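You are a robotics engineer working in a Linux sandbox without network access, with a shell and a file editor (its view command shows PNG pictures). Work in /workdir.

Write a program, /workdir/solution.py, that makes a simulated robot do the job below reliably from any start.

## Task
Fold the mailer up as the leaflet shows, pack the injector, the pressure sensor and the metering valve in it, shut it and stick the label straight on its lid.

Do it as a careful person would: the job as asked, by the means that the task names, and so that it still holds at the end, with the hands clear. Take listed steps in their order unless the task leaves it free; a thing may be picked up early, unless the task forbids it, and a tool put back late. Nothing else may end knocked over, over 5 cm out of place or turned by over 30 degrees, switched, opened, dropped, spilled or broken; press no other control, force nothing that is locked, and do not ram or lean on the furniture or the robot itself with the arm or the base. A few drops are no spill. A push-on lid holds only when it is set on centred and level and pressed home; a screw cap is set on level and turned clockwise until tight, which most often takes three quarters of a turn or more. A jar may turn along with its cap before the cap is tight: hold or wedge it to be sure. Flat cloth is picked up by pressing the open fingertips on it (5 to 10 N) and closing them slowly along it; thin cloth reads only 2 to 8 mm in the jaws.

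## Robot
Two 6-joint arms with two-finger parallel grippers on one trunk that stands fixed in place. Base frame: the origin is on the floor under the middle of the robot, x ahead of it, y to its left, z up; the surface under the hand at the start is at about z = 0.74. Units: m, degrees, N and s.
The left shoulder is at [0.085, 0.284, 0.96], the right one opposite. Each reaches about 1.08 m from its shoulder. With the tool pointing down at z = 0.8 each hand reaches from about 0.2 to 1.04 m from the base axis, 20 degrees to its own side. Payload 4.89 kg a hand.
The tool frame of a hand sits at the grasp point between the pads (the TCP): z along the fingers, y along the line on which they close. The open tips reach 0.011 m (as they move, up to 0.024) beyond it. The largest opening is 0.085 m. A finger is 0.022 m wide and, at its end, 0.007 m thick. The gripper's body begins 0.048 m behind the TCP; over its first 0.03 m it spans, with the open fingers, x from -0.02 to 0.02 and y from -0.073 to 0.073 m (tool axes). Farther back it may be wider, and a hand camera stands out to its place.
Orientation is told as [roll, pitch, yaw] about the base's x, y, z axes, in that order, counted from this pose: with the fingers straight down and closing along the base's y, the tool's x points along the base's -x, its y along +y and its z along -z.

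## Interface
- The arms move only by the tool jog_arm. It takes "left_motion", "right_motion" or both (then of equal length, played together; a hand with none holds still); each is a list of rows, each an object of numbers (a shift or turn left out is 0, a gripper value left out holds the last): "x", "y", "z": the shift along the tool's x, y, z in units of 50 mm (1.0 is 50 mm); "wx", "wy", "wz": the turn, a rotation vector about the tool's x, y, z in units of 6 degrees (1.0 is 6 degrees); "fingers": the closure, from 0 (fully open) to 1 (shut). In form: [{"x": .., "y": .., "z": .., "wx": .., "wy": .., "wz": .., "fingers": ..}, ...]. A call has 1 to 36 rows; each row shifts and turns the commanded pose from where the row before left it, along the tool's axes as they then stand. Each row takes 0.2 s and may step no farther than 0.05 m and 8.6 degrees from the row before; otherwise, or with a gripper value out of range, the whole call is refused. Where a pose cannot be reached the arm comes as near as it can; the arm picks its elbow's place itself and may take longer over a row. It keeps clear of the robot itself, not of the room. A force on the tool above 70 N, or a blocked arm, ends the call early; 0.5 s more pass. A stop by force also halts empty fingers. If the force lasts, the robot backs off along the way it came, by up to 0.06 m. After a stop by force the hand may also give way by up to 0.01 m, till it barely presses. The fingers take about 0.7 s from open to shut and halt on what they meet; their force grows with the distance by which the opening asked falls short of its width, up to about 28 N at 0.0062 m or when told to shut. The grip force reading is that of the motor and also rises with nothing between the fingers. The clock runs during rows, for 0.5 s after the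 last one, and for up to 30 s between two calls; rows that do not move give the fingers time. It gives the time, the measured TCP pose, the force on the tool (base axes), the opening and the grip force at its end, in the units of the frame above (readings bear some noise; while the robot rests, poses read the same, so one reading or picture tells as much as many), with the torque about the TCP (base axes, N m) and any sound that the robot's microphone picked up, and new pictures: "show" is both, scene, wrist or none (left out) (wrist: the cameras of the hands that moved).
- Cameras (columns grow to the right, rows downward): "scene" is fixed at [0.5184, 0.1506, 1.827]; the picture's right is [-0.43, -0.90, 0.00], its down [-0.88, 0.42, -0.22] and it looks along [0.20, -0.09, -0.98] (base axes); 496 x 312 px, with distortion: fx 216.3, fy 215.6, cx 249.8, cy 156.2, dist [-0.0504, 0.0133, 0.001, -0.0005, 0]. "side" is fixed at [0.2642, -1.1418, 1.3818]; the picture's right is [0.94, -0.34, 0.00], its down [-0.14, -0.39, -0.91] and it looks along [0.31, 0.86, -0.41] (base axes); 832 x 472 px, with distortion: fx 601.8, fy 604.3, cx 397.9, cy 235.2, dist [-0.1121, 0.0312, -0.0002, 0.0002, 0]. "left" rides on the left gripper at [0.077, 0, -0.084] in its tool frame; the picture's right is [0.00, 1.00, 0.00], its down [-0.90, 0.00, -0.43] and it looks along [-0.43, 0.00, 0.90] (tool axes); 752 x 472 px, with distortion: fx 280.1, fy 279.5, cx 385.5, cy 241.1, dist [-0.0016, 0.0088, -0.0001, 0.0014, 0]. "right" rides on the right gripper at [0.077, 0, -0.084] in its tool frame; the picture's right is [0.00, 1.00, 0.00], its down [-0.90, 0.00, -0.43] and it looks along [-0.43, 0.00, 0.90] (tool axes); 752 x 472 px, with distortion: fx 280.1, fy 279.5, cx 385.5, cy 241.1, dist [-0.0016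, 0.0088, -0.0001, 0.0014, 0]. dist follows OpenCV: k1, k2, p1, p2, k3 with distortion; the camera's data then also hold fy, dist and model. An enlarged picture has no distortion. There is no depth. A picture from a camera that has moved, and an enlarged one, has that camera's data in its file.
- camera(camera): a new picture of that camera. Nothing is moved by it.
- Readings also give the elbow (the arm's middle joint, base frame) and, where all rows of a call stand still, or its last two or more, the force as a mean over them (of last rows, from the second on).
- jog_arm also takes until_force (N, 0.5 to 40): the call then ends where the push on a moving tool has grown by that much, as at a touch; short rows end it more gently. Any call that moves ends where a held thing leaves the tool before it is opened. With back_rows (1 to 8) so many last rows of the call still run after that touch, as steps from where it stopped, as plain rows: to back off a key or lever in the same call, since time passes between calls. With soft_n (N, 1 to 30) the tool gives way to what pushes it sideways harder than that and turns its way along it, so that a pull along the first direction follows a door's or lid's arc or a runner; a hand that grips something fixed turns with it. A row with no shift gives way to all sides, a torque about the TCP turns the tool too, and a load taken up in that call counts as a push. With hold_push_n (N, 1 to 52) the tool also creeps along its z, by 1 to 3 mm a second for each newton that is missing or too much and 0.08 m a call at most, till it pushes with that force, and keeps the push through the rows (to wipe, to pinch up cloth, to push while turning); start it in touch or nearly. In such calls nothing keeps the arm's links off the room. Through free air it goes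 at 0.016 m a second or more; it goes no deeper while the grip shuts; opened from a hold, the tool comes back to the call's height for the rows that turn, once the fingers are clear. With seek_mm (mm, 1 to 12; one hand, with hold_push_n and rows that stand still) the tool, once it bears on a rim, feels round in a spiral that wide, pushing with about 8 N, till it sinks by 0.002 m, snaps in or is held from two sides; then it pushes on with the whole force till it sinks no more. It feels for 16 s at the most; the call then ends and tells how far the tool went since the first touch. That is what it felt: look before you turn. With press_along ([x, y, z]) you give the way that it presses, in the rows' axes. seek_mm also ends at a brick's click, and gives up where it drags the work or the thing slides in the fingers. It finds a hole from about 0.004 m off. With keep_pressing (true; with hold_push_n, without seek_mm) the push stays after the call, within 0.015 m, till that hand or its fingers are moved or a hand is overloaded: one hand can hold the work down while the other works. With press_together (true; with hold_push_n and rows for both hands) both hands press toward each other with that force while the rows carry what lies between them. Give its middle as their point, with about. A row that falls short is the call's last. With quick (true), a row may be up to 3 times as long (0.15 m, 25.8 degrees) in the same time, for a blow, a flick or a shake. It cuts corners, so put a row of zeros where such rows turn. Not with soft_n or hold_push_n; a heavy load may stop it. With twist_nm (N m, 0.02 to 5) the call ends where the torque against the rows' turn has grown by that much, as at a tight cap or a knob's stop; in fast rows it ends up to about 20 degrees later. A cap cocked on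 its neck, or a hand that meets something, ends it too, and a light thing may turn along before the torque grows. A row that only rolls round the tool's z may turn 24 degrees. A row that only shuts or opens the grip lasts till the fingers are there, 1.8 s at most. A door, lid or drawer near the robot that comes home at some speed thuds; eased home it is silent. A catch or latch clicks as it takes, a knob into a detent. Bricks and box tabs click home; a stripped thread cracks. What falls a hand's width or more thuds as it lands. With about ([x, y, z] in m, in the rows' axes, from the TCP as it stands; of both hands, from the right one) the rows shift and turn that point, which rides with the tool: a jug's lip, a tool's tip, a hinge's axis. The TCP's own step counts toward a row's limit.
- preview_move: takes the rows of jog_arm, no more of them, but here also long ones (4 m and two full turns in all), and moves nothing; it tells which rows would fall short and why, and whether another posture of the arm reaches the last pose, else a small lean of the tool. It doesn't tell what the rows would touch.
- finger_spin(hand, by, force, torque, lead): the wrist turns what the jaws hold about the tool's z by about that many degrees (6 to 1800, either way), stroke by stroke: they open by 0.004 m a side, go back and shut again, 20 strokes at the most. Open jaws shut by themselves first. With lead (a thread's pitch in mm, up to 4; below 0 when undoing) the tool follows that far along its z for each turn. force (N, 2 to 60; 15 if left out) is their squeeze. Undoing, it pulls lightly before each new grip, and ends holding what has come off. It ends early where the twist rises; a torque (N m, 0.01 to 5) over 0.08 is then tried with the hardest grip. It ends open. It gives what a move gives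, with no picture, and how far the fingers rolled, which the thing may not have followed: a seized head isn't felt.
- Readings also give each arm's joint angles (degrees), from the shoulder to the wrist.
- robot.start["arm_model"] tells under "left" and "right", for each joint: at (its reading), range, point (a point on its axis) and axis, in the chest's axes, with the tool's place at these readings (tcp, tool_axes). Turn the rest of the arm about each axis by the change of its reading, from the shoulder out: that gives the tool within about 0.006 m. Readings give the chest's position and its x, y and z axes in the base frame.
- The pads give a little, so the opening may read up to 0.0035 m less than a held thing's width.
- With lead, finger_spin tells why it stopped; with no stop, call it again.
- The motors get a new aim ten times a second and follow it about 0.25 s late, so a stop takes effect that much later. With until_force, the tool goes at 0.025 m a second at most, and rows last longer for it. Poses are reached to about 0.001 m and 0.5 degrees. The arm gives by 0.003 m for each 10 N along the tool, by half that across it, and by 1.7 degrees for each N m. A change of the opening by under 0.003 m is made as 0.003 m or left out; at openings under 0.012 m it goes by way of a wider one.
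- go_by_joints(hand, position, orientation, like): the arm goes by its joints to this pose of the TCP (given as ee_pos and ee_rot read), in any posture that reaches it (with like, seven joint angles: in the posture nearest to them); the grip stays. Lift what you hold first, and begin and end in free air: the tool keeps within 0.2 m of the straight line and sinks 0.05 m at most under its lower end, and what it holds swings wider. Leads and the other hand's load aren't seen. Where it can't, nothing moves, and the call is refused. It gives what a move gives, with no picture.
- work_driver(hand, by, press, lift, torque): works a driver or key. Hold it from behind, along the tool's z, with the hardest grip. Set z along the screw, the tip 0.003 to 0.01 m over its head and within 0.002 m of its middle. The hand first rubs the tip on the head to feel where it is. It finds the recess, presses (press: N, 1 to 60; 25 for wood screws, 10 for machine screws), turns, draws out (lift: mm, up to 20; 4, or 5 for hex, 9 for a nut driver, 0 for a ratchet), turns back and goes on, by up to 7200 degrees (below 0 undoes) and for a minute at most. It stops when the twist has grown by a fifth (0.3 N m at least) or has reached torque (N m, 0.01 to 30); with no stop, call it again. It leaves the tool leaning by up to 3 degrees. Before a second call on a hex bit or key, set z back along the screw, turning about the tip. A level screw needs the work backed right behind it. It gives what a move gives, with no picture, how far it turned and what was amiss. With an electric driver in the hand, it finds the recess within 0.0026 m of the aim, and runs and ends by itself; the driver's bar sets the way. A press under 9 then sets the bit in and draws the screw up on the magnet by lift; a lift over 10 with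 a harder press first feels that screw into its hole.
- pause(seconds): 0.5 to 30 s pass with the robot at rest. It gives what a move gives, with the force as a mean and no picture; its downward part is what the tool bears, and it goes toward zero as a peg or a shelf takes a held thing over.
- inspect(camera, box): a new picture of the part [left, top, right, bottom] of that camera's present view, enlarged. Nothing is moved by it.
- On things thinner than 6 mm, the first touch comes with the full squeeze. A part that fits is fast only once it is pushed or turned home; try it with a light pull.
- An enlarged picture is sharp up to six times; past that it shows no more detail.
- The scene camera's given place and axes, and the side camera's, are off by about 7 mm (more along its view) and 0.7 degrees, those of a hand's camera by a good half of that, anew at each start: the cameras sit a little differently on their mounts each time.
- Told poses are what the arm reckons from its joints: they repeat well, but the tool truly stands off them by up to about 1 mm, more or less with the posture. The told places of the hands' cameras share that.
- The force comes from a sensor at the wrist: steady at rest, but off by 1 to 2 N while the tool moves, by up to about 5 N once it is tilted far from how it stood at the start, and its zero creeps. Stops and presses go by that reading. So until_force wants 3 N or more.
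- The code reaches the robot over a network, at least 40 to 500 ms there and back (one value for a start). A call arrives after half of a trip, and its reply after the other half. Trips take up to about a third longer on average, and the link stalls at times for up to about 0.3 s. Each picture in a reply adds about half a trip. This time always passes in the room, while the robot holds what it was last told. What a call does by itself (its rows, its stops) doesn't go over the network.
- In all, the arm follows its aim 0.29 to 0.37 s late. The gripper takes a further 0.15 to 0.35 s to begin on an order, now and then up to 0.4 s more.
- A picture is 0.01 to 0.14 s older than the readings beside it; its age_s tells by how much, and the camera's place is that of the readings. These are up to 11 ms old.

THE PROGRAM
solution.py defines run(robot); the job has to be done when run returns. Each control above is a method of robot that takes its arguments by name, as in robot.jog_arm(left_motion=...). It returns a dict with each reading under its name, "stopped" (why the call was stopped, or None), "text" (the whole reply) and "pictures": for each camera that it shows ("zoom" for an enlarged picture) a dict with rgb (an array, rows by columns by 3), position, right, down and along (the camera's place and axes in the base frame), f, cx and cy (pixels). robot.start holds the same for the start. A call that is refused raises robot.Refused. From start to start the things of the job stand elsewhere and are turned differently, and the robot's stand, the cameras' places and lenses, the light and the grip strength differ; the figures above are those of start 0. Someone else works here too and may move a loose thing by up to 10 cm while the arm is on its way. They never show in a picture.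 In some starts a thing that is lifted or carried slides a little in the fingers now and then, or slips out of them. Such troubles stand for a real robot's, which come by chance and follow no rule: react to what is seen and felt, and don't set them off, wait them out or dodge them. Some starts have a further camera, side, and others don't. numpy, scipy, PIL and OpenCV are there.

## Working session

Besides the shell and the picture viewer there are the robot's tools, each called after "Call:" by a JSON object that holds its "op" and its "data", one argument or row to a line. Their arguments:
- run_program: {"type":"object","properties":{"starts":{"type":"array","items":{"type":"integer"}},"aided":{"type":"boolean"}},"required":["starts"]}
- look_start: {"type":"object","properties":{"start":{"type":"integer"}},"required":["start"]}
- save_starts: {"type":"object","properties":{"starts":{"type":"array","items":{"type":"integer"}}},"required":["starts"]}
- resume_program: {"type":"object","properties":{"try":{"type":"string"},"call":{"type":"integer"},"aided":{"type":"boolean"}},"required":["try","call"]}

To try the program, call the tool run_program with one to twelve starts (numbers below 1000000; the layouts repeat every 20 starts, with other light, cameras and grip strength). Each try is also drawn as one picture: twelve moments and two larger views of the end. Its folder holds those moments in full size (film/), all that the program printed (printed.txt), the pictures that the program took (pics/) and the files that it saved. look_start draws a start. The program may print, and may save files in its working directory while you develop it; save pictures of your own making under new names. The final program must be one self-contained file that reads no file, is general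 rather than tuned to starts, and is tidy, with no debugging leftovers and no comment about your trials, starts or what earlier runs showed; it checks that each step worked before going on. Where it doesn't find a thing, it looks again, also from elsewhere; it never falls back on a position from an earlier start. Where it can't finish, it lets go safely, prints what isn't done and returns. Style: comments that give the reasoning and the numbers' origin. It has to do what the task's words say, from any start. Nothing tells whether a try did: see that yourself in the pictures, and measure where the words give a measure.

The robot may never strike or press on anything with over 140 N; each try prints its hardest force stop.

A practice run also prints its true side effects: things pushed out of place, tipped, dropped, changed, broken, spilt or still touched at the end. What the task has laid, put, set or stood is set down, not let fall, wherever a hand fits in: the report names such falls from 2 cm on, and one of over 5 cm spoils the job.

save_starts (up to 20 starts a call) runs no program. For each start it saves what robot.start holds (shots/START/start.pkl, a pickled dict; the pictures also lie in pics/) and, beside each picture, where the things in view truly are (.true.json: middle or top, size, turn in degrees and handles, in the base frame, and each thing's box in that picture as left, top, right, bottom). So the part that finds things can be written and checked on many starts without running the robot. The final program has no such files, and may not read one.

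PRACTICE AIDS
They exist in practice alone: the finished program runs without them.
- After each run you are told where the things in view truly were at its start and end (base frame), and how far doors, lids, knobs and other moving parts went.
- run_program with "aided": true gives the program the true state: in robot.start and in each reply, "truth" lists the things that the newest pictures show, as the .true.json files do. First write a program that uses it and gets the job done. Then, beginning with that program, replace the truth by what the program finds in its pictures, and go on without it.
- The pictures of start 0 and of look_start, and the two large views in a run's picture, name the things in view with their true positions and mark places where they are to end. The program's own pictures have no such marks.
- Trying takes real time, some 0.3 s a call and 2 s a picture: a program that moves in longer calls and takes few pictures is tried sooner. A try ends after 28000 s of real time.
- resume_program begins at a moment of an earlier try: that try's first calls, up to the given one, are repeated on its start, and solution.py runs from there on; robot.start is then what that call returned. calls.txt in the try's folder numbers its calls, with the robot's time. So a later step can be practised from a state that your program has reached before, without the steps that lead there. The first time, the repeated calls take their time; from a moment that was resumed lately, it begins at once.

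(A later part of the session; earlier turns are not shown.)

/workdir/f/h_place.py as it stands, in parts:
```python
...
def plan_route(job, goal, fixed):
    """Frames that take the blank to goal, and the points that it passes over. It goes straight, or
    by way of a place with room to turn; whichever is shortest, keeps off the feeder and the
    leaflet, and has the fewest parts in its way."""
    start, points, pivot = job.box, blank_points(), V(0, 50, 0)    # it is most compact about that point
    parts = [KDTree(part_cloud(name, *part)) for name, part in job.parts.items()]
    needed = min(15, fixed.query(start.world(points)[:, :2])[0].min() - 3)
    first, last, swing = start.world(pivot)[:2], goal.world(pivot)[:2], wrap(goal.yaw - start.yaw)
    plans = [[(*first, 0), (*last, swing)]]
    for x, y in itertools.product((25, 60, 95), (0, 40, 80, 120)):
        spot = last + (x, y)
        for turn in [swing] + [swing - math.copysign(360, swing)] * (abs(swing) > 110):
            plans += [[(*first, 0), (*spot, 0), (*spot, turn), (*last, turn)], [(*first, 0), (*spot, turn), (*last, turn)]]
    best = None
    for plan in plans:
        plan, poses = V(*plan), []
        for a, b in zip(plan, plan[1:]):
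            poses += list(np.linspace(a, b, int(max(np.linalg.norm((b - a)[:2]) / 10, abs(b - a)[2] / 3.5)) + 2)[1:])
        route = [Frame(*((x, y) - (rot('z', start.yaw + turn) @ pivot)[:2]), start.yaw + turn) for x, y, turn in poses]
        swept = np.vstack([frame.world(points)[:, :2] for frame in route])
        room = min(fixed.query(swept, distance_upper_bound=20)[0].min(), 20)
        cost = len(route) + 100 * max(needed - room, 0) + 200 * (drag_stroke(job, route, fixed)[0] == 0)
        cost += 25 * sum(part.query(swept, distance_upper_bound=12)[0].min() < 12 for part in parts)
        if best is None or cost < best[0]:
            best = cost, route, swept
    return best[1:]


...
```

```bash
cd /workdir && cat src/lib.py src/box.py src/walls.py
```

```text
import math, pickle
import numpy as np, cv2
from scipy.spatial.transform import Rotation as Rot

DOWN = np.diag([-1.0, 1.0, -1.0])

def rot(axis, deg):
    a = np.asarray({'x': (1, 0, 0), 'y': (0, 1, 0), 'z': (0, 0, 1)}[axis] if isinstance(axis, str) else axis, float)
    return Rot.from_rotvec(a / np.linalg.norm(a) * math.radians(deg)).as_matrix()

def from_rpy(r, p, y):
    return rot('z', y) @ rot('y', p) @ rot('x', r) @ DOWN

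def to_rpy(R):
    return Rot.from_matrix(R @ DOWN.T).as_euler('xyz', degrees=True)

def V(*a):
    return np.array(a, float)

class Rig:
    def __init__(s, robot):
        s.robot = robot
        s.last = robot.start
        s.cmd = {h: s.pose(h) for h in ('left', 'right')}
        s.truth = {}
        s.note(robot.start)
    def note(s, r):
        for t in r.get('truth') or []:
            s.truth[t['name']] = t
    def pose(s, h):
        return V(*s.last[h + '_ee_pos']), from_rpy(*s.last[h + '_ee_rot'])
    def force(s, h):
        return V(*s.last[h + '_contact_force'])
    def gap(s, h):
        return s.last[h + '_finger_gap']
    def sync(s, h):
        s.cmd[h] = s.pose(h)
    def move(s, left=None, right=None, step=0.04, turn=8.0, **kw):
        """paths: lists of (p, R, closure) with None for 'as before'"""
        paths = {h: p for h, p in (('left', left), ('right', right)) if p is not None}
        n = max(len(p) for p in paths.values())
        rows = {h: [] for h in paths}
        cur = {h: s.cmd[h] for h in paths}
        for i in range(n):
            seg, k = {}, 1
            for h, path in paths.items():
                w = tuple(path[i]) + (None,) * 3 if i < len(path) else (None,) * 3
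                p0, R0 = cur[h]
                p1 = p0 if w[0] is None else np.asarray(w[0], float)
                R1 = R0 if w[1] is None else w[1]
                rv = Rot.from_matrix(R0.T @ R1).as_rotvec()
                k = max(k, math.ceil(np.linalg.norm(p1 - p0) / step - 1e-6), math.ceil(np.degrees(np.linalg.norm(rv)) / turn - 1e-6))
                seg[h] = (p0, R0, p1, rv, w[2]); cur[h] = (p1, R1)
            for h, (p0, R0, p1, rv, g) in seg.items():
                for j in range(k):
                    R = R0 @ Rot.from_rotvec(rv * j / k).as_matrix()
                    d = R.T @ (p1 - p0) / k / 0.05
                    w = np.degrees(rv) / k / 6
                    row = dict(zip(('x', 'y', 'z', 'wx', 'wy', 'wz'), map(float, np.r_[d, w])))
                    if g is not None:
                        row['fingers'] = float(g)
                    rows[h].append(row)
        N = len(next(iter(rows.values())))
        for a in range(0, N, 36):
            r = s.robot.jog_arm(**{h + '_motion': rows[h][a:a + 36] for h in rows}, **kw)
            s.last = r; s.note(r)
            extra = [l[:200] for l in r['text'].split('\n') if not l.startswith(('left_', 'right_', 'chest', 'clock', 'left joints', 'right joints'))]
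            if extra and 0: pass
            elif r['stopped'] and 'until_force' not in kw: print('   >>', r['stopped'])
            if r['stopped']:
                for h in paths: s.sync(h)
                return r
        s.cmd.update(cur)
        return r
    def say(s, tag='', hands=('left', 'right')):
        r = s.last
        out = f"[{tag}] t={r['clock']}"
        for h in ([hands] if isinstance(hands, str) else hands):
            e = (s.pose(h)[0] - s.cmd[h][0]) * 1000
            out += f" | {h[0].upper()} {r[h+'_ee_pos']} {r[h+'_ee_rot']} e={np.round(e,1).tolist()} F={r[h+'_contact_force']} g={r[h+'_finger_gap']}"
        if r['stopped']: out += ' STOP: ' + str(r['stopped'])[:70]
        extra = [l for l in r['text'].split('\n') if not l.startswith(('left_', 'right_', 'chest', 'clock', 'left joints', 'right joints', 'stopped'))]
        print(out, extra if extra else '')
    def angles(s, r=None):
        r = r or s.last
        print('   ang:', {t['name'][7:]: t['now'] for t in r.get('truth') or [] if abs(t.get('now', 0)) > 0.9}, [(t['centre'], t['yaw'], t['tilt']) for t in r.get('truth') or [] if t['name'] == 'mailer'])

SHUT, PAD_X, PAD_Y = 1.0, 11.0, 6.7
def sind(a): return math.sin(math.radians(a))
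def cosd(a): return math.cos(math.radians(a))
def reach_of_tips(gap):
    return 10.5 + math.sqrt(57.5 ** 2 - (gap / 2 - 5.7) ** 2) - 44

def tool(az=0, lean=0, spin=0):
    """tool axes in the box frame; az: where the wrist leans to (0 right, 90 back)"""
    return rot(V(-sind(az), cosd(az), 0), lean) @ rot('z', 90 + spin) @ DOWN

class Frame:
    def __init__(s, xy, yaw, z=0.74):
        s.o, s.yaw, s.B = V(xy[0], xy[1], z), yaw, rot('z', yaw)
    def world(s, p):
        return s.o + s.B @ np.asarray(p, float) / 1000
    def local(s, p):
        return s.B.T @ (np.asarray(p, float) - s.o) * 1000
    def at(s, p, T, gap=0.0, on=None, finger=None):
        """finger: a direction that picks the one finger whose tip is meant"""
        p = np.asarray(p, float)
        half = PAD_Y + gap / 2 if finger is None else PAD_Y / 2
        if on is not None:
            n = np.asarray(on, float)
            p = p + n * (PAD_X * abs(n @ T[:, 0]) + half * abs(n @ T[:, 1]))
        if finger is not None:
            p = p - T[:, 1] * np.sign(T[:, 1] @ np.asarray(finger, float)) * (gap + PAD_Y) / 2
        return s.world(p - T[:, 2] * reach_of_tips(gap)), s.B @ T, 1 - gap / 85
UP = V(0, 0, 1)
def truth_frame(g):
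    t = g.truth['mailer']
    return Frame(t['centre'], t['yaw'])
def dbg(g, tag, az=30, el=25, pic=1, **kw):
    r = g.last
    short = lambda n: ''.join(w[0] for w in n.split()[1:]) if n.count(' ') > 1 else n[7:]
    ang = ' '.join(f"{short(t['name'])}={t['now']:.0f}" for t in r.get('truth') or [] if abs(t.get('now', 0)) > 1.5)
    box = [f"({t['centre'][0]:.3f} {t['centre'][1]:.3f} {t['yaw']} t{t['tilt']})" for t in r.get('truth') or [] if t['name'] == 'mailer']
    hands = ' '.join(f"{h[0].upper()} F{np.round(g.force(h)).astype(int).tolist()} e{np.linalg.norm(g.pose(h)[0] - g.cmd[h][0]) * 1000:.0f} g{g.gap(h) * 1000:.0f}" for h in ('left', 'right'))
    print(f"[{tag}] t={r['clock']:.0f} {ang} {''.join(box)} {hands}")
    if 'SIM' in globals():
        g.robot.contacts()
        if pic: g.robot.shot(tag, az, el, **kw)
    elif pic == 2:
        c = g.side = getattr(g, 'side', None) or (g.robot.start.get('pictures') or {}).get('side') or g.robot.camera(camera='side')['pictures']['side']
        b = truth_frame(g); p = b.world(kw.get('at', (0, 0, 50))) - V(*c['position']); z = p @ c['along']
        x, y, w = c['f'] * (p @ c['right']) / z + c['cx'], c['f'] * (p @ c['down']) / z + c['cy'], kw.get('span', 0.5) / z * c['f'] / 2
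        g.robot.inspect(camera='side', box=[int(x - w), int(y - w * 0.63), int(x + w), int(y + w * 0.63)])
def save(g, name):
    if 'SIM' in globals(): g.robot.save(name)

HAND = {1: 'right', -1: 'left'}
def long_wall(side, angle, r, u):
    """point on the outer face of a long wall (side +1 back, -1 front) and that face's normal"""
    d, n = V(0, side * cosd(angle), sind(angle)), V(0, side * sind(angle), -cosd(angle))
    return V(u, side * 49.2, 1.45) + r * d + 1.45 * n, n

def sided(s, az, lean, spin=0):
    return tool(az if s > 0 else 180 - az, lean, s * spin)

def park(b, s):
    return b.at((s * 170, -40, 190), sided(s, 0, 15))

def back_wall(g, b, edge):
    TR, TL, TB = tool(-90, 40), tool(180, 52), tool(160, 50, 4)
    tilt = 12
    def over(a, up=0):
        n = V(0, -sind(a), cosd(a))
        return b.at(V(-20, edge, 0) + (edge + 78) * V(0, -cosd(a), -sind(a)) + (2.9 + up) * n, TR, on=n)
    def scoop(u, z):
        return b.at((u, 211, z), TL, 85, on=UP, finger=-UP)
    g.move(right=[over(0, 110), over(0, 10)], left=[scoop(-115, 110), scoop(-115, 3)])
    g.move(right=[over(0)] + [over(a) for a in range(3, tilt + 1, 3)]); dbg(g, 'tilt', pic=0)
    g.move(left=[scoop(-72, 3)])
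    TH = tool(-90, 58)
    g.move(right=[over(a) for a in range(tilt - 3, -1, -3)] + [over(0, 20), b.at((-20, 0, 25), TH, on=UP), b.at((-20, 0, 8), TH, on=UP)]); dbg(g, 'rest', pic=0)
    g.move(right=[b.at((-20, 0, -4), TH, on=UP)], step=0.004); dbg(g, 'held', pic=2)
    def lift(a, r=163, T=TL):
        p, n = long_wall(1, a, r, -72)
        return b.at(p + n * 16 * cosd(a), T, 85, on=n, finger=-UP)
    def push(a, r, u=-70, T=TB):
        p, n = long_wall(1, a, r, u)
        return b.at(p, T, on=n)
    g.move(left=[lift(a) for a in (15, 30, 45, 60, 75)] + [lift(90, 163, TB)]); dbg(g, '90', pic=0)
    g.move(left=[lift(92, 95, TB), (None, None, SHUT)]); dbg(g, 'shut', pic=0)
    g.move(left=[push(94, 42)] + [push(a, 42) for a in (105, 120, 130, 140, 146)]); dbg(g, '146', pic=2)
    g.move(left=[push(a, 42) for a in (130, 110, 90, 72)] + [push(66, 42), push(66, 55, -175), b.at((-175, -10, 110), sided(-1, 0, 35))])
    g.move(right=[b.at((-20, 0, 15), TH, on=UP), b.at((20, -130, 70), tool(-90, 50))]); dbg(g, 'off', pic=0)

def hold(g, b, s, u, v=18, lean=10, force=40):
    T, h = tool(-90, lean), HAND[s]
    g.move(**{h: [b.at((s * u, v, 110), T, 85, on=UP), b.at((s * u, v, 8), T, 85, on=UP)]})
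    g.move(**{h: [b.at((s * u, v, -4), T, 85, on=UP)]}, step=0.004)
    g.move(**{h: [()] * 5}, hold_push_n=force, press_along=(g.cmd[h][1].T @ -UP).tolist(), keep_pressing=True)

def unhold(g, b, s):
    h = HAND[s]
    g.sync(h)
    p, R = g.cmd[h]
    g.move(**{h: [(p + V(0, 0, 0.025),), ()]}, step=0.01)
    g.sync(h)
    g.move(**{h: [(p + V(0, 0, 0.11),), park(b, s)]})

def drag(g, b, to):
    T = tool()
    W = lambda f, s, z: (f.at((s * 185, 25, z), T)[0], DOWN, 1)
    g.move(left=[W(b, -1, 120), W(b, -1, 8)], right=[W(b, 1, 120), W(b, 1, 8)])
    g.move(left=[W(b, -1, -3)], right=[W(b, 1, -3)], step=0.003)
    n = max(2, int(np.linalg.norm(to.o - b.o) / 0.006), int(abs(to.yaw - b.yaw) / 2))
    fs = [Frame(b.o + (to.o - b.o) * k, b.yaw + (to.yaw - b.yaw) * k) for k in np.linspace(0, 1, n + 1)[1:]]
    g.move(left=[W(f, -1, -3) for f in fs], right=[W(f, 1, -3) for f in fs]); dbg(g, 'dragged', pic=0)
    g.move(left=[W(to, -1, 10), W(to, -1, 120)], right=[W(to, 1, 10), W(to, 1, 120)])

def front_wall(g, b):
    hold(g, b, -1, 60)
    def push(a, lean, r=40):
        p, n = long_wall(-1, a, r, 20)
        return b.at(p, tool(-90, lean), on=n)
    T = tool(-90, 55)
    g.move(right=[b.at((20, -135, -25), T), b.at((20, -86, -25), T)] + [push(a, 55) for a in (0, 20, 40, 60, 80)] +
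           [push(100, 45), push(120, 35), push(135, 30, 42), push(146, 30, 44)]); dbg(g, 'front')
    g.move(right=[push(a, 30, 42) for a in (125, 100, 75)] + [b.at((20, -95, 70), tool(-90, 30))]); dbg(g, 'front off', pic=0)

def ear_point(s, side, wall, fold, rho=30, h=16):
    hinge, n = long_wall(side, wall, h, s * 100.2)
    e, m = V(s, 0, 0) * cosd(fold) - n * sind(fold), V(s, 0, 0) * sind(fold) + n * cosd(fold)
    return hinge - 1.45 * n + rho * e + 1.45 * m, m

def ears(g, b, s):
    h = HAND[s]
    def at(side, wall, fold, az, lean, off=0):
        p, m = ear_point(s, side, wall, fold, rho=32, h=14)
        return b.at(p + m * off, sided(s, az, lean), on=m)
    T = sided(s, -70, 28)
    g.move(**{h: [b.at((s * 135, -105, 90), T), b.at((s * 134, -80, 15), T)] +
              [at(-1, *w) for w in ((78, 10, -70, 28), (78, 40, -45, 30), (76, 70, -20, 30), (74, 100, 0, 28), (71, 130, 10, 18), (67, 155, 20, 8), (62, 175, 0, 0))]}); dbg(g, 'front ear', 60 * s + 180, 50, at=(s * 90, 0, 30), span=0.3)
    g.move(**{h: [at(-1, 76, 150, 0, 0, 8), b.at((s * 70, -15, 75), tool())]})
    T0 = sided(s, 10, 48)
    g.move(**{h: [b.at((s * 170, 0, 75), T0), b.at((s * 170, 88, 40), T0), b.at((s * 132, 84, 16), T0)] +
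              [at(1, *w) for w in ((76, 10, 10, 48), (76, 40, 5, 46), (74, 70, -10, 40), (72, 100, -30, 30), (69, 130, -50, 20), (65, 155, -70, 15), (60, 175, -70, 15))]}); dbg(g, 'back ear', 60 * s, 50, at=(s * 90, 0, 30), span=0.3)
    g.move(**{h: [at(1, 74, 150, -70, 15, 8), b.at((s * 70, 10, 85), sided(s, -70, 15))]}); dbg(g, 'ears done', pic=2)
```

```bash
cd /workdir && cat src/roll.py src/lid.py src/pack.py src/r8_label_ok.py; cat ft.py t6.py
```

```text
def press(g, h, force, rows=5, **kw):
    g.move(**{h: [()] * rows}, hold_push_n=force, press_along=(g.cmd[h][1].T @ -UP).tolist(), **kw)

def brace(g, b, s, force=30):
    h = HAND[s]
    def at(a, down):
        lean = min(10, max(0, (a - 69) * 0.45))
        v, z = 49.2 + 42.8 * cosd(a) - 31 * sind(a), 1.45 + 42.8 * sind(a) + 31 * cosd(a)
        return b.at((s * 100.2, 0.4 * lean, z - down), tool(-90, lean, 90 * s), 2 * (v - PAD_Y))
    g.move(**{h: [at(56, -60), at(56, -6)]})
    g.move(**{h: [at(56, 13)]}, step=0.004); dbg(g, 'on ears', pic=0)
    g.move(**{h: [at(a, 13) for a in (62, 68, 74, 80, 86, 91, 96)] + [()] * 4}); dbg(g, 'closed', pic=0)
    g.move(**{h: [at(93, 12), (), ()]})
    dbg(g, 'braced', 60, 20, pic=1, at=(s * 100, 0, 50), span=0.3)

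def flap_point(s, outer, bend, rho, v=0):
    """point on the outside face of the inner end wall, and that face's normal"""
    d = lambda a: V(s * cosd(a), 0, sind(a))
    n = -d(outer + bend + 90)
    return V(s * 103.6, v, 1.45) + 53.1 * d(outer) + 6.6 * d(outer + bend / 2) + rho * d(outer + bend) + 1.45 * n, n

def on_flap(b, s, outer, bend, rho, v, az, lean, off=0):
    p, n = flap_point(s, outer, bend, rho, v)
    return b.at(p + off * n, sided(s, az, lean), on=n)

def raise_flap(g, b, s, edge):
    h = HAND[s]
    view = dict(az=10 * s, el=15, at=(s * 100, 0, 50), span=0.3)
    T = sided(s, -90, 58)
    u = s * 192
    edge = (edge - b.world((u, 0, 0))[0]) * 1000 / b.B[0, 1]
    g.move(**{h: [b.at((u, -120, 110), T), b.at((u, -100, -20), T), b.at((u, edge - 12, -20), T), b.at((u, edge - 12, 0), T), b.at((u - s * 2, edge - 14, 20), T)] +
              [on_flap(b, s, *w) for w in ((35, 0, 30, -26, -80, 58), (50, 0, 30, -28, -60, 56), (65, 0, 32, -26, -40, 50), (80, 0, 36, -14, -20, 42), (97, 10, 38, 0, 0, 32), (104, 25, 38, 0, 0, 25))]}); dbg(g, 'raised', **view)
    g.move(**{h: [on_flap(b, s, *w) for w in ((90, 10, 38, 0, 0, 35), (70, 0, 38, 0, 0, 48), (50, 0, 42, 0, 0, 55, 5))] + [park(b, s)]}); dbg(g, 'rest', **view)

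def tip(g, b, h):
    p, R = g.pose(h)
    return b.local(p + R[:, 2] * 0.0237)

def flat(s, lean, spin=None):
    return rot('x', 14) @ sided(s, 0, lean, -90 * s if spin is None else spin)

def roll_over(g, b, s):
    h = HAND[s]
    def at(outer, bend, rho, lean):
        p, n = flap_point(s, outer, bend, rho, -2)
        return b.at(p, flat(s, lean), on=n)
    g.move(**{h: [b.at((s * 228, -20, 140), flat(s, 30)), b.at((s * 222, -2, 36), flat(s, 42))] +
              [at(*w) for w in ((32, 4, 36, 42), (45, 6, 34, 44), (60, 3, 34, 44), (75, 6, 38, 42), (90, 12, 42, 36), (92, 45, 44, 28))]}); dbg(g, 'up', pic=1)
    g.move(**{h: [at(91, 70, 43, 18), at(91, 90, 41, 8)]}); dbg(g, 'bent', pic=0)
    g.move(**{h: [at(91, 110, 38, 2), at(90, 135, 34, 0)]}); dbg(g, 'down', pic=1)

def latch(g, b, s, ease=False):
    h = HAND[s]
    home = lambda u, z, lean=0, dv=0: b.at((s * (u - PAD_X), dv - 2, z), flat(s, lean))
    push = lambda: -s * g.force(h) @ b.B[:, 0]
    here = lambda: (s * tip(g, b, h)[0] + PAD_X, tip(g, b, h)[2])
    g.move(**{h: [home(69, 24, -3), home(69, 12, -7), home(84, 13, -7)]}, step=0.005); dbg(g, f'foot {tip(g, b, h).round(1)}', pic=0)
    u = 84
    for k in range(8):
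        was = here()[0]
        u += 6.5 if u < 95 else 2.5
        g.move(**{h: [home(u, min(here()[1] + 1.5, 17), -7)]}, step=0.004); dbg(g, f'foot {tip(g, b, h).round(1)}', pic=0)
        if push() > 11 and here()[0] > 94 and here()[0] - was < 1: break
    if ease:
        press(g, HAND[-s], 14, rows=8, keep_pressing=True); dbg(g, 'eased', pic=0)
    u, z = here()
    g.move(**{h: [home(u + 4, z, -7), home(u + 4, z - 13, -7), ()]}, step=0.003); dbg(g, f'drag {tip(g, b, h).round(1)}', pic=0)
    u, z = here()
    g.move(**{h: [home(u - 7, z + 2, -7), home(u - 14, z + 6), home(u - 14, 70)]}); dbg(g, 'off', pic=0)

def press_top(g, b, s):
    h = HAND[s]
    at = lambda z: b.at((s * 98, 0.12 * max(0, 56 - z), z), flat(s, 0), on=UP)
    g.move(**{h: [at(68), at(56), at(38)]}, step=0.008); dbg(g, 'top', pic=0)
    g.move(**{h: [at(56), at(75)]})

def pin(g, b, s, force=40):
    h = HAND[s]
    at = lambda z: b.at((s * 72, 4, z), flat(s, 0, 90), on=UP)
    g.move(**{h: [(g.cmd[h][0] + V(0, 0, 0.04),), b.at((s * 95, -30, 120), tool(-90, 20)), at(100), at(10)]})
    g.move(**{h: [at(-4)]}, step=0.004)
    press(g, h, force, keep_pressing=True); dbg(g, 'pinned', pic=1)

def unbrace(g, b, s):
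    h = HAND[s]
    g.sync(h); p, R = g.cmd[h]
    g.move(**{h: [(p + V(0, 0, 0.045),), ()]}, step=0.006)
    g.sync(h)
    g.move(**{h: [(p + V(0, 0, 0.12), None, SHUT)]}); dbg(g, 'free', pic=0)

def slide(g, s, by):
    h = HAND[s]
    p, R = g.cmd[h]
    g.move(**{h: [(p + by,)]}, step=0.006, hold_push_n=40, press_along=(R.T @ -UP).tolist())

HINGE = V(0, 49.2, 54.05)
def along(a): return V(0, -sind(a), cosd(a))
def crease(lid): return HINGE + 94.2 * along(lid)

def tuck(g, b, s):
    h = HAND[s]
    def at(lid, fold, gap=7, out=0):
        T = rot('x', lid + fold) @ sided(s, 0, 20, 90)
        return b.at(crease(lid) + V(s * 25, 0, 0) + (20 + out) * along(lid + fold), T, gap)
    g.move(**{h: [b.at((s * 110, -20, 215), sided(s, 0, 20, 90), 40), at(0, 0, 40, 50), at(0, 0, 40), at(0, 0), (), ()]}); dbg(g, 'on tuck', 90 * s, 10, at=(0, 50, 110))
    g.move(**{h: [at(-50 * k, 138 * k) for k in np.linspace(0, 1, 13)[1:]]}); dbg(g, 'tuck', 90 * s, 10, at=(0, 50, 110))
    g.move(**{h: [at(-58, 128), at(-66, 115), at(-74, 100)]}); dbg(g, 'lid back', 90 * s, 10, at=(0, 50, 110))
    g.move(**{h: [at(-62, 90), at(-48, 80), at(-36, 72, 24), at(-34, 68, 24, 50)]}); dbg(g, 'tuck off', 90 * s, 10, at=(0, 50, 110), pic=2)

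def wing(g, b, s):
    h = HAND[s]
    view = dict(az=0, el=60, at=(s * 90, 50, 100), span=0.3)
    root = HINGE + V(s * 91.5, 0, 52)
    def turned(a, gap=6, out=0):
        return b.at(root + (20 + out) * V(s * cosd(a), -sind(a), 0), sided(s, -a, 55, 90 - a), gap)
    def astride(u, front, back):
        return b.at(root + V(s * u, -(front + back) / 2, -3), sided(s, 0, 55, 90), front - back)
    g.move(**{h: [b.at((s * 185, 30, 190), sided(s, 0, 40, 90), 40), turned(0, 40, 45), turned(0, 40), turned(0), (), ()]}); dbg(g, 'on wing', **view)
    g.move(**{h: [turned(a) for a in range(8, 121, 8)]}); dbg(g, 'wing 120', **view)
    g.move(**{h: [turned(105), turned(90), turned(75, 12), turned(62, 24), turned(62, 24, 42)]}); dbg(g, 'wing rest', **view)
    g.move(**{h: [astride(55, 26, -16), astride(20, 26, -16), astride(2, 25, -16), astride(-5, 23, -4), astride(-32, 21, -3)]}); dbg(g, 'wing 140', **view)
    g.move(**{h: [astride(-30, 5, -2), (), (), ()]}); dbg(g, 'wing 175', pic=0)
    g.move(**{h: [astride(-30, 24, -8), astride(-5, 26, -12), astride(20, 26, -12), astride(70, 26, -12)]}); dbg(g, 'wing off', **view, pic=2)

def steady(g, b, s, force=25):
    h = HAND[s]
    at = lambda z: b.at((s * 104, 0, z), sided(s, 0, 20, 90))
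    g.move(**{h: [b.at((s * 150, -10, 170), sided(s, 0, 20, 90)), b.at((s * 115, 0, 85), sided(s, 0, 20, 90)), at(62)]})
    g.move(**{h: [at(51)]}, step=0.004)
    press(g, h, force, keep_pressing=True); dbg(g, 'steady', pic=0)

def shut(g, b, s):
    h = HAND[s]
    view = dict(az=90 * s, el=5, at=(0, 0, 100), span=0.35)
    def on_lid(lid, d=20): return crease(lid) - d * along(max(lid, 0)) + 1.45 * along(lid - 90)
    def behind(tip, lean, gap):
        """the inner edge of the back fingertip at a point"""
        return b.at(tip + V(-s * 5, 0, 1.5) + along(lean + 90) * gap / 2, rot('x', lean) @ sided(s, 0, 8, 90), gap)
    def vee(lid, fold):
        span = on_lid(lid) - crease(lid) - 27 * along(lid + fold) - 1.45 * along(lid + fold - 90)
        return behind(on_lid(lid), math.degrees(math.atan2(span[2], span[1])), np.linalg.norm(span))
    g.move(**{h: [b.at((s * 40, 70, 225), sided(s, 0, 8, 90), 80), behind(on_lid(-45, -60), 0, 80), behind(on_lid(-45, 0), 0, 80)] +
              [behind(on_lid(a, d), 0, 80) for a, d in ((-30, 12), (-15, 12), (0, 12), (15, 16), (30, 20), (42, 20), (50, 20))]}); dbg(g, 'lid 50', **view)
    g.move(**{h: [behind(on_lid(50), -8, 80), behind(on_lid(50), -8, 43), (), vee(50, 70), vee(50, 85)]}); dbg(g, 'vee', **view)
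    g.move(**{h: [vee(50, 100), vee(52, 112), vee(56, 120), ()]}); dbg(g, 'vee 56', **view)
    g.move(**{h: [vee(62, 119), vee(67, 116), vee(70, 113)]}); dbg(g, 'vee 70', **view)
    g.move(**{h: [behind(on_lid(72), 14, 46), behind(on_lid(80), 6, 55), behind(on_lid(87), 6, 55), behind(on_lid(94), 6, 55)]}); dbg(g, 'down', **view)
    g.move(**{h: [behind(on_lid(90) + 50 * UP, 8, 55)]}); dbg(g, 'let go', **view, pic=2)

def press_lid(g, b, s):
    h = HAND[s]
    at = lambda z: b.at((0, -34, z), sided(s, 0, 0, 90))
    g.move(**{h: [at(100), at(66)]})
    for z in (56, 52, 48):
        g.move(**{h: [at(z)]}, step=0.004); dbg(g, f'press {tip(g, b, h).round(1)}', pic=0)
    g.move(**{h: [at(60), at(110), park(b, s)]})

def wrap(a): return (a + 180) % 360 - 180

# grip point from the part's middle (along it toward its plug, across it), height of its axis, width there; place in the box, lean
PARTS = {'metering valve': ((3, 0), 11, 22, (43, 21), 17),
         'pressure sensor': ((-2, 0), 12, 23, (-48, 22), 17),
         'injector': ((-10, -7.5), 11, 19, (4, -6), -2)}

def pack(g, b, name, xy, yaw):
    (du, dv), axis, width, (u, v), lean = PARTS[name]
    f = Frame(xy, yaw)
    turn = wrap(2 * yaw) / 2
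    flip = round(wrap(yaw - turn))
    T = rot('z', turn - yaw) @ DOWN
    at = lambda z, gap: f.at((du, dv, z), T, gap)
    g.move(left=[at(110, 55), at(axis - 6, 55)[:2]][:1] + [at(40, 55), at(axis - 5, 55)])
    g.move(left=[at(axis - 6, width)[:2] + (SHUT,), (), (), ()], step=0.004); dbg(g, 'gripped', pic=0)
    g.move(left=[at(75, width)[:2], (), (), ()]); dbg(g, 'lifted', pic=0)
    print(g.last['left_contact_force'], g.last['left_ft_torque'])
    last = wrap(b.yaw + 180 - flip)
    T = rot('x', lean) @ rot('z', last - b.yaw) @ DOWN
    put = lambda z, gap=width: b.at(V(u, v, 2.9 + axis) + (z - 6) * along(lean), T, gap)
    p0, p1 = g.cmd['left'][0], b.at((-130, -12, 75), tool(), width)[0]
    g.move(left=[(p0 + (p1 - p0) * k, rot('z', turn + (last - turn) * k) @ DOWN) for k in (0.33, 0.67, 1)] + [put(70)[:2], put(14)[:2]]); dbg(g, 'over', pic=0)
    g.move(left=[put(-3)[:2]], step=0.003, until_force=3.5); dbg(g, f'down {b.local(g.pose("left")[0] + g.pose("left")[1][:, 2] * reach_of_tips(width) / 1000).round(1)}', pic=0)
    g.move(left=[(None, None, 1 - (width + 6) / 85), ()]); dbg(g, 'open', pic=0)
    g.move(left=[put(75)[:2]], step=0.015)
    g.sync('left')
    g.move(left=[b.at((-130, -20, 130), T)[:2], (b.at((-200, -20, 130), T)[0], DOWN)], show='scene'); dbg(g, 'packed', pic=0)
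    for n in PARTS: print('    ', n, truth_frame(g).local(g.truth[n]['centre']).round(), round(wrap(g.truth[n]['yaw'] - truth_frame(g).yaw)), g.truth[n]['tilt'])
PITCH, GRIP = 25, V(43, -14.5, 2.1)
def run(robot):
    g = Rig(robot)
    g.note(robot.camera(camera='scene'))
    t = g.truth['label']
    f = Frame(t['centre'], t['yaw'], 0.8157)
    b = Frame((0.649, -0.032), -94)
    L = Frame(b.world((20, 0, 0)), b.yaw, 0.74 + 0.0545)
    R = rot('z', -90) @ tool(180, 50, -90)
    cam = L.world((0, -5, 10)) - R @ V(-0.43, 0, 0.9) * 0.28
    T = tool(-90, 90 - PITCH, 90)
    at = lambda f, d=(0, 0, 0), gap=0: f.at(GRIP + V(*d), T, gap)
    F = lambda tag: print(tag, (f.B.T @ g.force('right')).round(1), g.gap('right'))
    g.move(left=[(cam - R @ V(0.077, 0, -0.084), R, 0)], right=[(V(0.55, -0.33, 1.0), DOWN)])
    pic = robot.camera(camera='left')['pictures']['left']
    see = lambda tag: (zoom_at(g, 'left', L.world((0, 0, 10)), 0.17, pic), lab(g, tag, L), dbg(g, tag, pic=0))
    g.move(right=[f.at((43, -90, 110), tool(-90, 30, 90), 30), at(f, (0, -45, 25), 30), at(f, gap=30)]); F('at')
    g.move(right=[at(f), (), (), ()]); F('pinched')
    g.move(right=[at(f, (0, 0, 10))], step=0.002); F('up')
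    g.move(right=[at(f, (0, 0, 40)), at(f, (0, -30, 70))], step=0.01); F('free')
    g.move(right=[at(L, (0, -10, 80)), at(L, (0, 0, 35))], step=0.02)
    g.move(right=[at(L, (0, 4, 19)), at(L, (0, 1, 7))], step=0.004); see('down')
    TL = sided(-1, 0, 12, 90)
    dab = lambda u, v, z: L.at((u, v, z), TL, on=UP)
    def see(tag):
        g.note(robot.camera(camera='left')); lab(g, tag, L); dbg(g, tag, pic=0)
    g.move(left=[L.at((-90, 0, 110), sided(-1, 0, 25)), dab(-50, 8, 70), dab(-9, 8, 30), dab(-9, 8, 4)])
    g.move(left=[dab(-9, 8, -8), ()], step=0.003); see('pressed')
    g.move(right=[at(L, (0, 1, 7), 0)[:2] + (1 - 8 / 85,), (), ()]); see('open')
    for k in range(1, 9):
        g.move(right=[at(L, (0, 1 - 1.5 * k, 7), 0)[:2], ()]); print(k, (L.B.T @ g.force('right')).round(1), g.force('left'))
    see('out')
    g.move(right=[at(L, (0, -25, 12), 8)], step=0.003); see('out')
    g.move(right=[at(L, (0, -50, 60), 8), park(b, 1)]); see('away')
    g.move(left=[dab(-9, 8, 8)])
    for v in (20, 0, -20):
        for u in (-34, -11, 11, 34):
            g.move(left=[dab(u, v, 10), dab(u, v, -4), ()], step=0.02)
            print(g.force('left')[2], end=' ')
            g.move(left=[dab(u, v, 10)])
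    g.move(left=[dab(34, -20, 60), L.at((20, 0, 130), tool())]); see('end')
"""dev helpers for the final code"""
import glob, json, pickle, time, cv2, numpy as np
def src(pat='f/[a-y]_*.py'): return '\n'.join(open(f).read() for f in sorted(glob.glob('/workdir/'+pat)))
exec(src())
def data(path):
    d=json.load(open(path.replace('.png','.json'))); d['rgb']=cv2.imread(path)[:,:,::-1].copy(); return d
def pics(run,s,hand): return sorted(glob.glob(f'/workdir/runs/{run}_start{s}/pics/*_{hand}.png'))
def draw(p,state,col=(0,0,255)):
    im=p.rgb[...,::-1].astype(np.uint8).copy(); px=p.project(corners(state))
    for sl in SLAB_CORNERS: cv2.polylines(im,[cv2.convexHull(np.round(px[sl]*16).astype(np.int32))],True,col,1,cv2.LINE_AA,4)
    return im
import ft
from ft import *
class D:
    def __getattr__(s,k): return lambda *a,**kw:None
ft.DEV=D(); ims=[]
LEAF={0:(984,-123,-90),1:(914,-4,-78),2:(973,95,-88),3:(944,-27,-92),4:(982,-43,-94),5:(942,-30,-86),6:(1001,73,-82),7:(942,150,-96),8:(931,18,-104),9:(984,72,-90),
 10:(955,50,-90),11:(985,95,-80),12:(975,-25,-90),13:(1015,-195,-93),14:(1055,-35,-90),15:(955,-135,-86),16:(1045,-15,-83),17:(975,35,-84),18:(1025,-15,-90),19:(1005,40,-90)}
EDGE={6:600,13:550,14:600,15:550,16:600,11:550,18:600,19:600,10:550,17:550}; LE={5:472,7:672,13:420,14:472,15:440,19:472,10:620,11:620,12:620,16:530}
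for s in range(20):
    T={}
    for f in glob.glob(f'shots/{s}/pics/*.true.json'):
        for t in json.load(open(f))['things']: T[t['name']]=t
    F=lambda n:Frame(T[n]['centre'][0]*1000,T[n]['centre'][1]*1000,T[n]['yaw'])
    class J: 
        box=property(lambda s:frame_of(s.mailer))
    j=J(); m=F('mailer'); j.mailer=dict(x=m.origin[0],y=m.origin[1],yaw=m.yaw); j.edge=EDGE.get(s,500); j.left_end=LE.get(s,570); j.leaflet=Frame(*LEAF[s]); j.label=F('label'); j.parts={n:(F(n),1) for n in GRIPS}; j.rig=None
    im=np.full((325,450,3),255,np.uint8); px=lambda p:np.round(np.c_[225-p[:,1]/3,325-(p[:,0]-300)/2.8]).astype(int); log=[]
    def dots(p,c):
        for q in px(p): cv2.circle(im,tuple(q),1,c,-1)
    def outl(st,c):
        P=corners(st)
        for sl in SLAB_CORNERS: cv2.polylines(im,[cv2.convexHull(px(P[sl]))],True,c,1)
    dots(cloud(j.label,FEEDER_OUTLINE),(80,0,0)); dots(cloud(j.leaflet,LEAFLET_OUTLINE),(180,180,180)); outl(j.mailer,(0,0,255))
    for n in j.parts: dots(part_cloud(n,*j.parts[n]),(200,200,255))
    def mv(job,n,to): job.parts[n]=(to,1); log.append(n[:3])
    def dr(job,route,pts):
        job.mailer.update(x=route[-1].origin[0],y=route[-1].origin[1],yaw=wrap(route[-1].yaw)); log.append(f'drag{len(route)}'); outl(job.mailer,(0,160,0))
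    ft.move_part=mv; ft.drag=dr; ft.find_parts=lambda *a:None; ft.track_mailer=lambda p,s,f:s; j.pictures_from=lambda w:None
    t=time.time()
    try: bring_to_edge(j)
    except GiveUp: log.append('FAIL')
    outl(j.mailer,(0,0,0))
    for n in j.parts: dots(part_cloud(n,*j.parts[n]),(0,0,0))
    cv2.polylines(im,[px(V((j.edge,-600),(j.edge,j.left_end),(1200,j.left_end)))],False,(255,0,0)); cv2.putText(im,str(s),(3,18),0,0.6,(0,0,0),2)
    print(s,round(j.mailer['y']),log,f'{time.time()-t:.1f}s'); ims.append(im[:,:])
cv2.imwrite('v/a.png',cv2.resize(np.vstack([np.hstack(ims[i:i+4]) for i in range(0,20,4)]),None,fx=0.85,fy=0.85,interpolation=cv2.INTER_AREA))
```

```bash
cd /workdir && python3 - <<'E'
p='f/h_place.py'; s=open(p).read()
s=s.replace("""        for turn in [swing] + [swing - math.copysign(360, swing)] * (abs(swing) > 110):
""","""        for turn in (swing, swing - math.copysign(360, swing)) if abs(swing) > 110 else (swing,):
""")
open(p,'w').write(s)
E
time python3 t6.py; cat src/r1.py src/r2.py src/r3.py src/r4.py src/r5.py src/r6.py | head -150
```

```text
0 0 ['inj', 'drag19'] 1.0s
1 20 ['inj', 'met', 'pre', 'drag20', 'drag6', 'drag14', 'drag7'] 5.6s
2 -50 ['met', 'drag12'] 0.9s
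3 -40 ['inj', 'met', 'drag13'] 1.3s
4 -50 ['met', 'drag11', 'drag19', 'drag7'] 2.6s
5 -50 ['inj', 'pre', 'met', 'drag7', 'drag14', 'drag7'] 2.4s
6 -50 ['pre', 'drag8'] 0.5s
7 -40 ['met', 'drag18'] 0.8s
8 -50 ['pre', 'drag13'] 0.6s
9 80 ['pre', 'inj', 'met', 'drag15'] 2.1s
10 0 ['met', 'inj', 'drag12'] 1.3s
11 -50 ['pre', 'met', 'drag22'] 1.3s
12 110 ['pre', 'inj', 'met', 'drag11', 'drag7', 'drag21'] 5.3s
13 -50 ['inj', 'met', 'drag15'] 1.0s
14 10 ['inj', 'pre', 'met', 'drag11'] 1.4s
15 -50 ['pre', 'inj', 'drag15'] 1.1s
16 -50 ['inj', 'met', 'drag11'] 1.2s
17 -50 ['inj', 'drag8'] 0.9s
18 -50 ['met', 'drag18'] 0.8s
19 -50 ['inj', 'met', 'drag5', 'drag19', 'drag7'] 2.0s

def run(robot):
    g = Rig(robot)
    drag(g, truth_frame(g), Frame((0.618, -0.03), -90))
    back_wall(g, truth_frame(g), -15)
    front_wall(g, truth_frame(g))
    save(g, 'walls')
    ears(g, truth_frame(g), 1)
    unhold(g, truth_frame(g), -1)
    hold(g, truth_frame(g), 1, 100)
    ears(g, truth_frame(g), -1)
    save(g, 'ears')

def run(robot):
    g = Rig(robot)
    g.note(robot.camera(camera='scene'))
    b = truth_frame(g)
    g.move(left=[park(b, -1)])
    unhold(g, b, 1)
    drag(g, b, Frame((EDGE + 0.002, b.o[1]), -91))
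    b = truth_frame(g)
    g.move(right=[park(b, 1)])
    hold(g, b, -1, 100); dbg(g, 'held', pic=0)
    b = truth_frame(g)
    roll(g, b, 1, EDGE)
    save(g, 'pinch')
EDGE = 0.603

def run(robot):
    if 'SIM' in globals(): robot.preset({'front wall': (136, 54), 'back wall': (136, 59), 'ear': (172, 88)})
    g = Rig(robot)
    g.note(robot.camera(camera='scene'))
    b = truth_frame(g)
    if 'SIM' in globals(): hold(g, b, -1, 100)
    raise_flap(g, truth_frame(g), 1, EDGE)
    unhold(g, b, -1); dbg(g, 'free', pic=0)
    hold(g, truth_frame(g), 1, 35)
    raise_flap(g, truth_frame(g), -1, EDGE)
    slide(g, 1, V(0.06, 0, 0))
    unhold(g, truth_frame(g), 1); dbg(g, 'slid', pic=0)
    brace(g, truth_frame(g), -1)
    roll(g, truth_frame(g), 1)
    save(g, 'pinch')
EDGE = 0.603
def run(robot):
    if 'SIM' in globals(): robot.preset({'front wall': (130, 54), 'back wall': (146, 66), 'ear': (172, 88), 'outer wall': (104, 50)})
    g = Rig(robot)
    g.note(robot.camera(camera='scene'))
    brace(g, truth_frame(g), -1)
    roll_over(g, truth_frame(g), 1)
    press(g, 'left', 44, keep_pressing=True); dbg(g, 'firm', pic=0)
    latch(g, truth_frame(g), 1)
    press_top(g, truth_frame(g), 1)
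    unbrace(g, truth_frame(g), -1)
    pin(g, truth_frame(g), 1)
    roll_over(g, truth_frame(g), -1)
    latch(g, truth_frame(g), -1)
    press_top(g, truth_frame(g), -1)
    unhold(g, truth_frame(g), 1)
    dbg(g, 'end', pic=2)
def zoom_at(g, cam, P, span, pic=None):
    c = pic or g.robot.camera(camera=cam)['pictures'][cam]
    p = V(*P) - V(*c['position']); z = p @ c['along']
    x, y, w = c['f'] * (p @ c['right']) / z + c['cx'], c['f'] * (p @ c['down']) / z + c['cy'], span / z * c['f'] / 2
    g.robot.inspect(camera=cam, box=[int(x - w), int(y - w * 0.63), int(x + w), int(y + w * 0.63)])
def look_pose(P, height, yaw=0, tilt=0):
    R = rot('z', yaw) @ rot('y', tilt) @ DOWN
    along = R @ V(-0.43, 0, 0.90)
    cam = V(*P) - along * height
    return cam - R @ V(0.077, 0, -0.084), R
def run(robot):
    g = Rig(robot)
    g.note(robot.camera(camera='scene'))
    T = g.truth
    for n in ('injector', 'pressure sensor', 'metering valve'):
        P = T[n].get('middle') or T[n]['centre']
        p, R = look_pose(P, 0.22, 0, 20)
        g.move(left=[(p + V(0, 0, 0.05), R, 0), (p, R, 0)])
        zoom_at(g, 'left', P, 0.2)
    P = T['label'].get('middle') or T['label']['centre']
    p, R = look_pose(P, 0.24, 0, 20)
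    g.move(right=[(p + V(0, 0, 0.05), R, 0), (p, R, 0)])
    zoom_at(g, 'right', P, 0.25)
    p, R = look_pose(P, 0.26, -24, -40)
    g.move(right=[(p + V(0, 0, 0.05), R, 0), (p, R, 0)])
    zoom_at(g, 'right', P, 0.25)
    zoom_at(g, 'side', P, 0.25)
    P = (0.662, -0.033, 0.78)
    p, R = look_pose(P, 0.30, 0, -5)
    g.move(left=[(V(0.7, 0.25, 1.0), R, 0), (p, R, 0)])
    zoom_at(g, 'left', P, 0.36)
def run(robot):
    if 'SIM' in globals(): robot.preset({'front wall':(130,90),'back wall':(146,90),'ear':(172,90),'outer wall':(104,90),'wall top':(97,90),'inner wall':(110,90), 'wing':(172,92)})
    g = Rig(robot)
    g.note(robot.camera(camera='scene'))
    if 'SIM' in globals(): pin(g, truth_frame(g), -1)
    tuck(g, truth_frame(g), 1)
    g.move(right=[park(truth_frame(g), 1)])
    unhold(g, truth_frame(g), -1)
    dbg(g, 'end', pic=2)
    save(g, 'lid')
    if 'SIM' in globals(): return
    g.note(robot.camera(camera='scene'))
    for n in PARTS:
        pack(g, truth_frame(g), n, g.truth[n]['centre'], g.truth[n]['yaw'])
real	0m34.648s
user	0m34.707s
sys	0m0.060s
```

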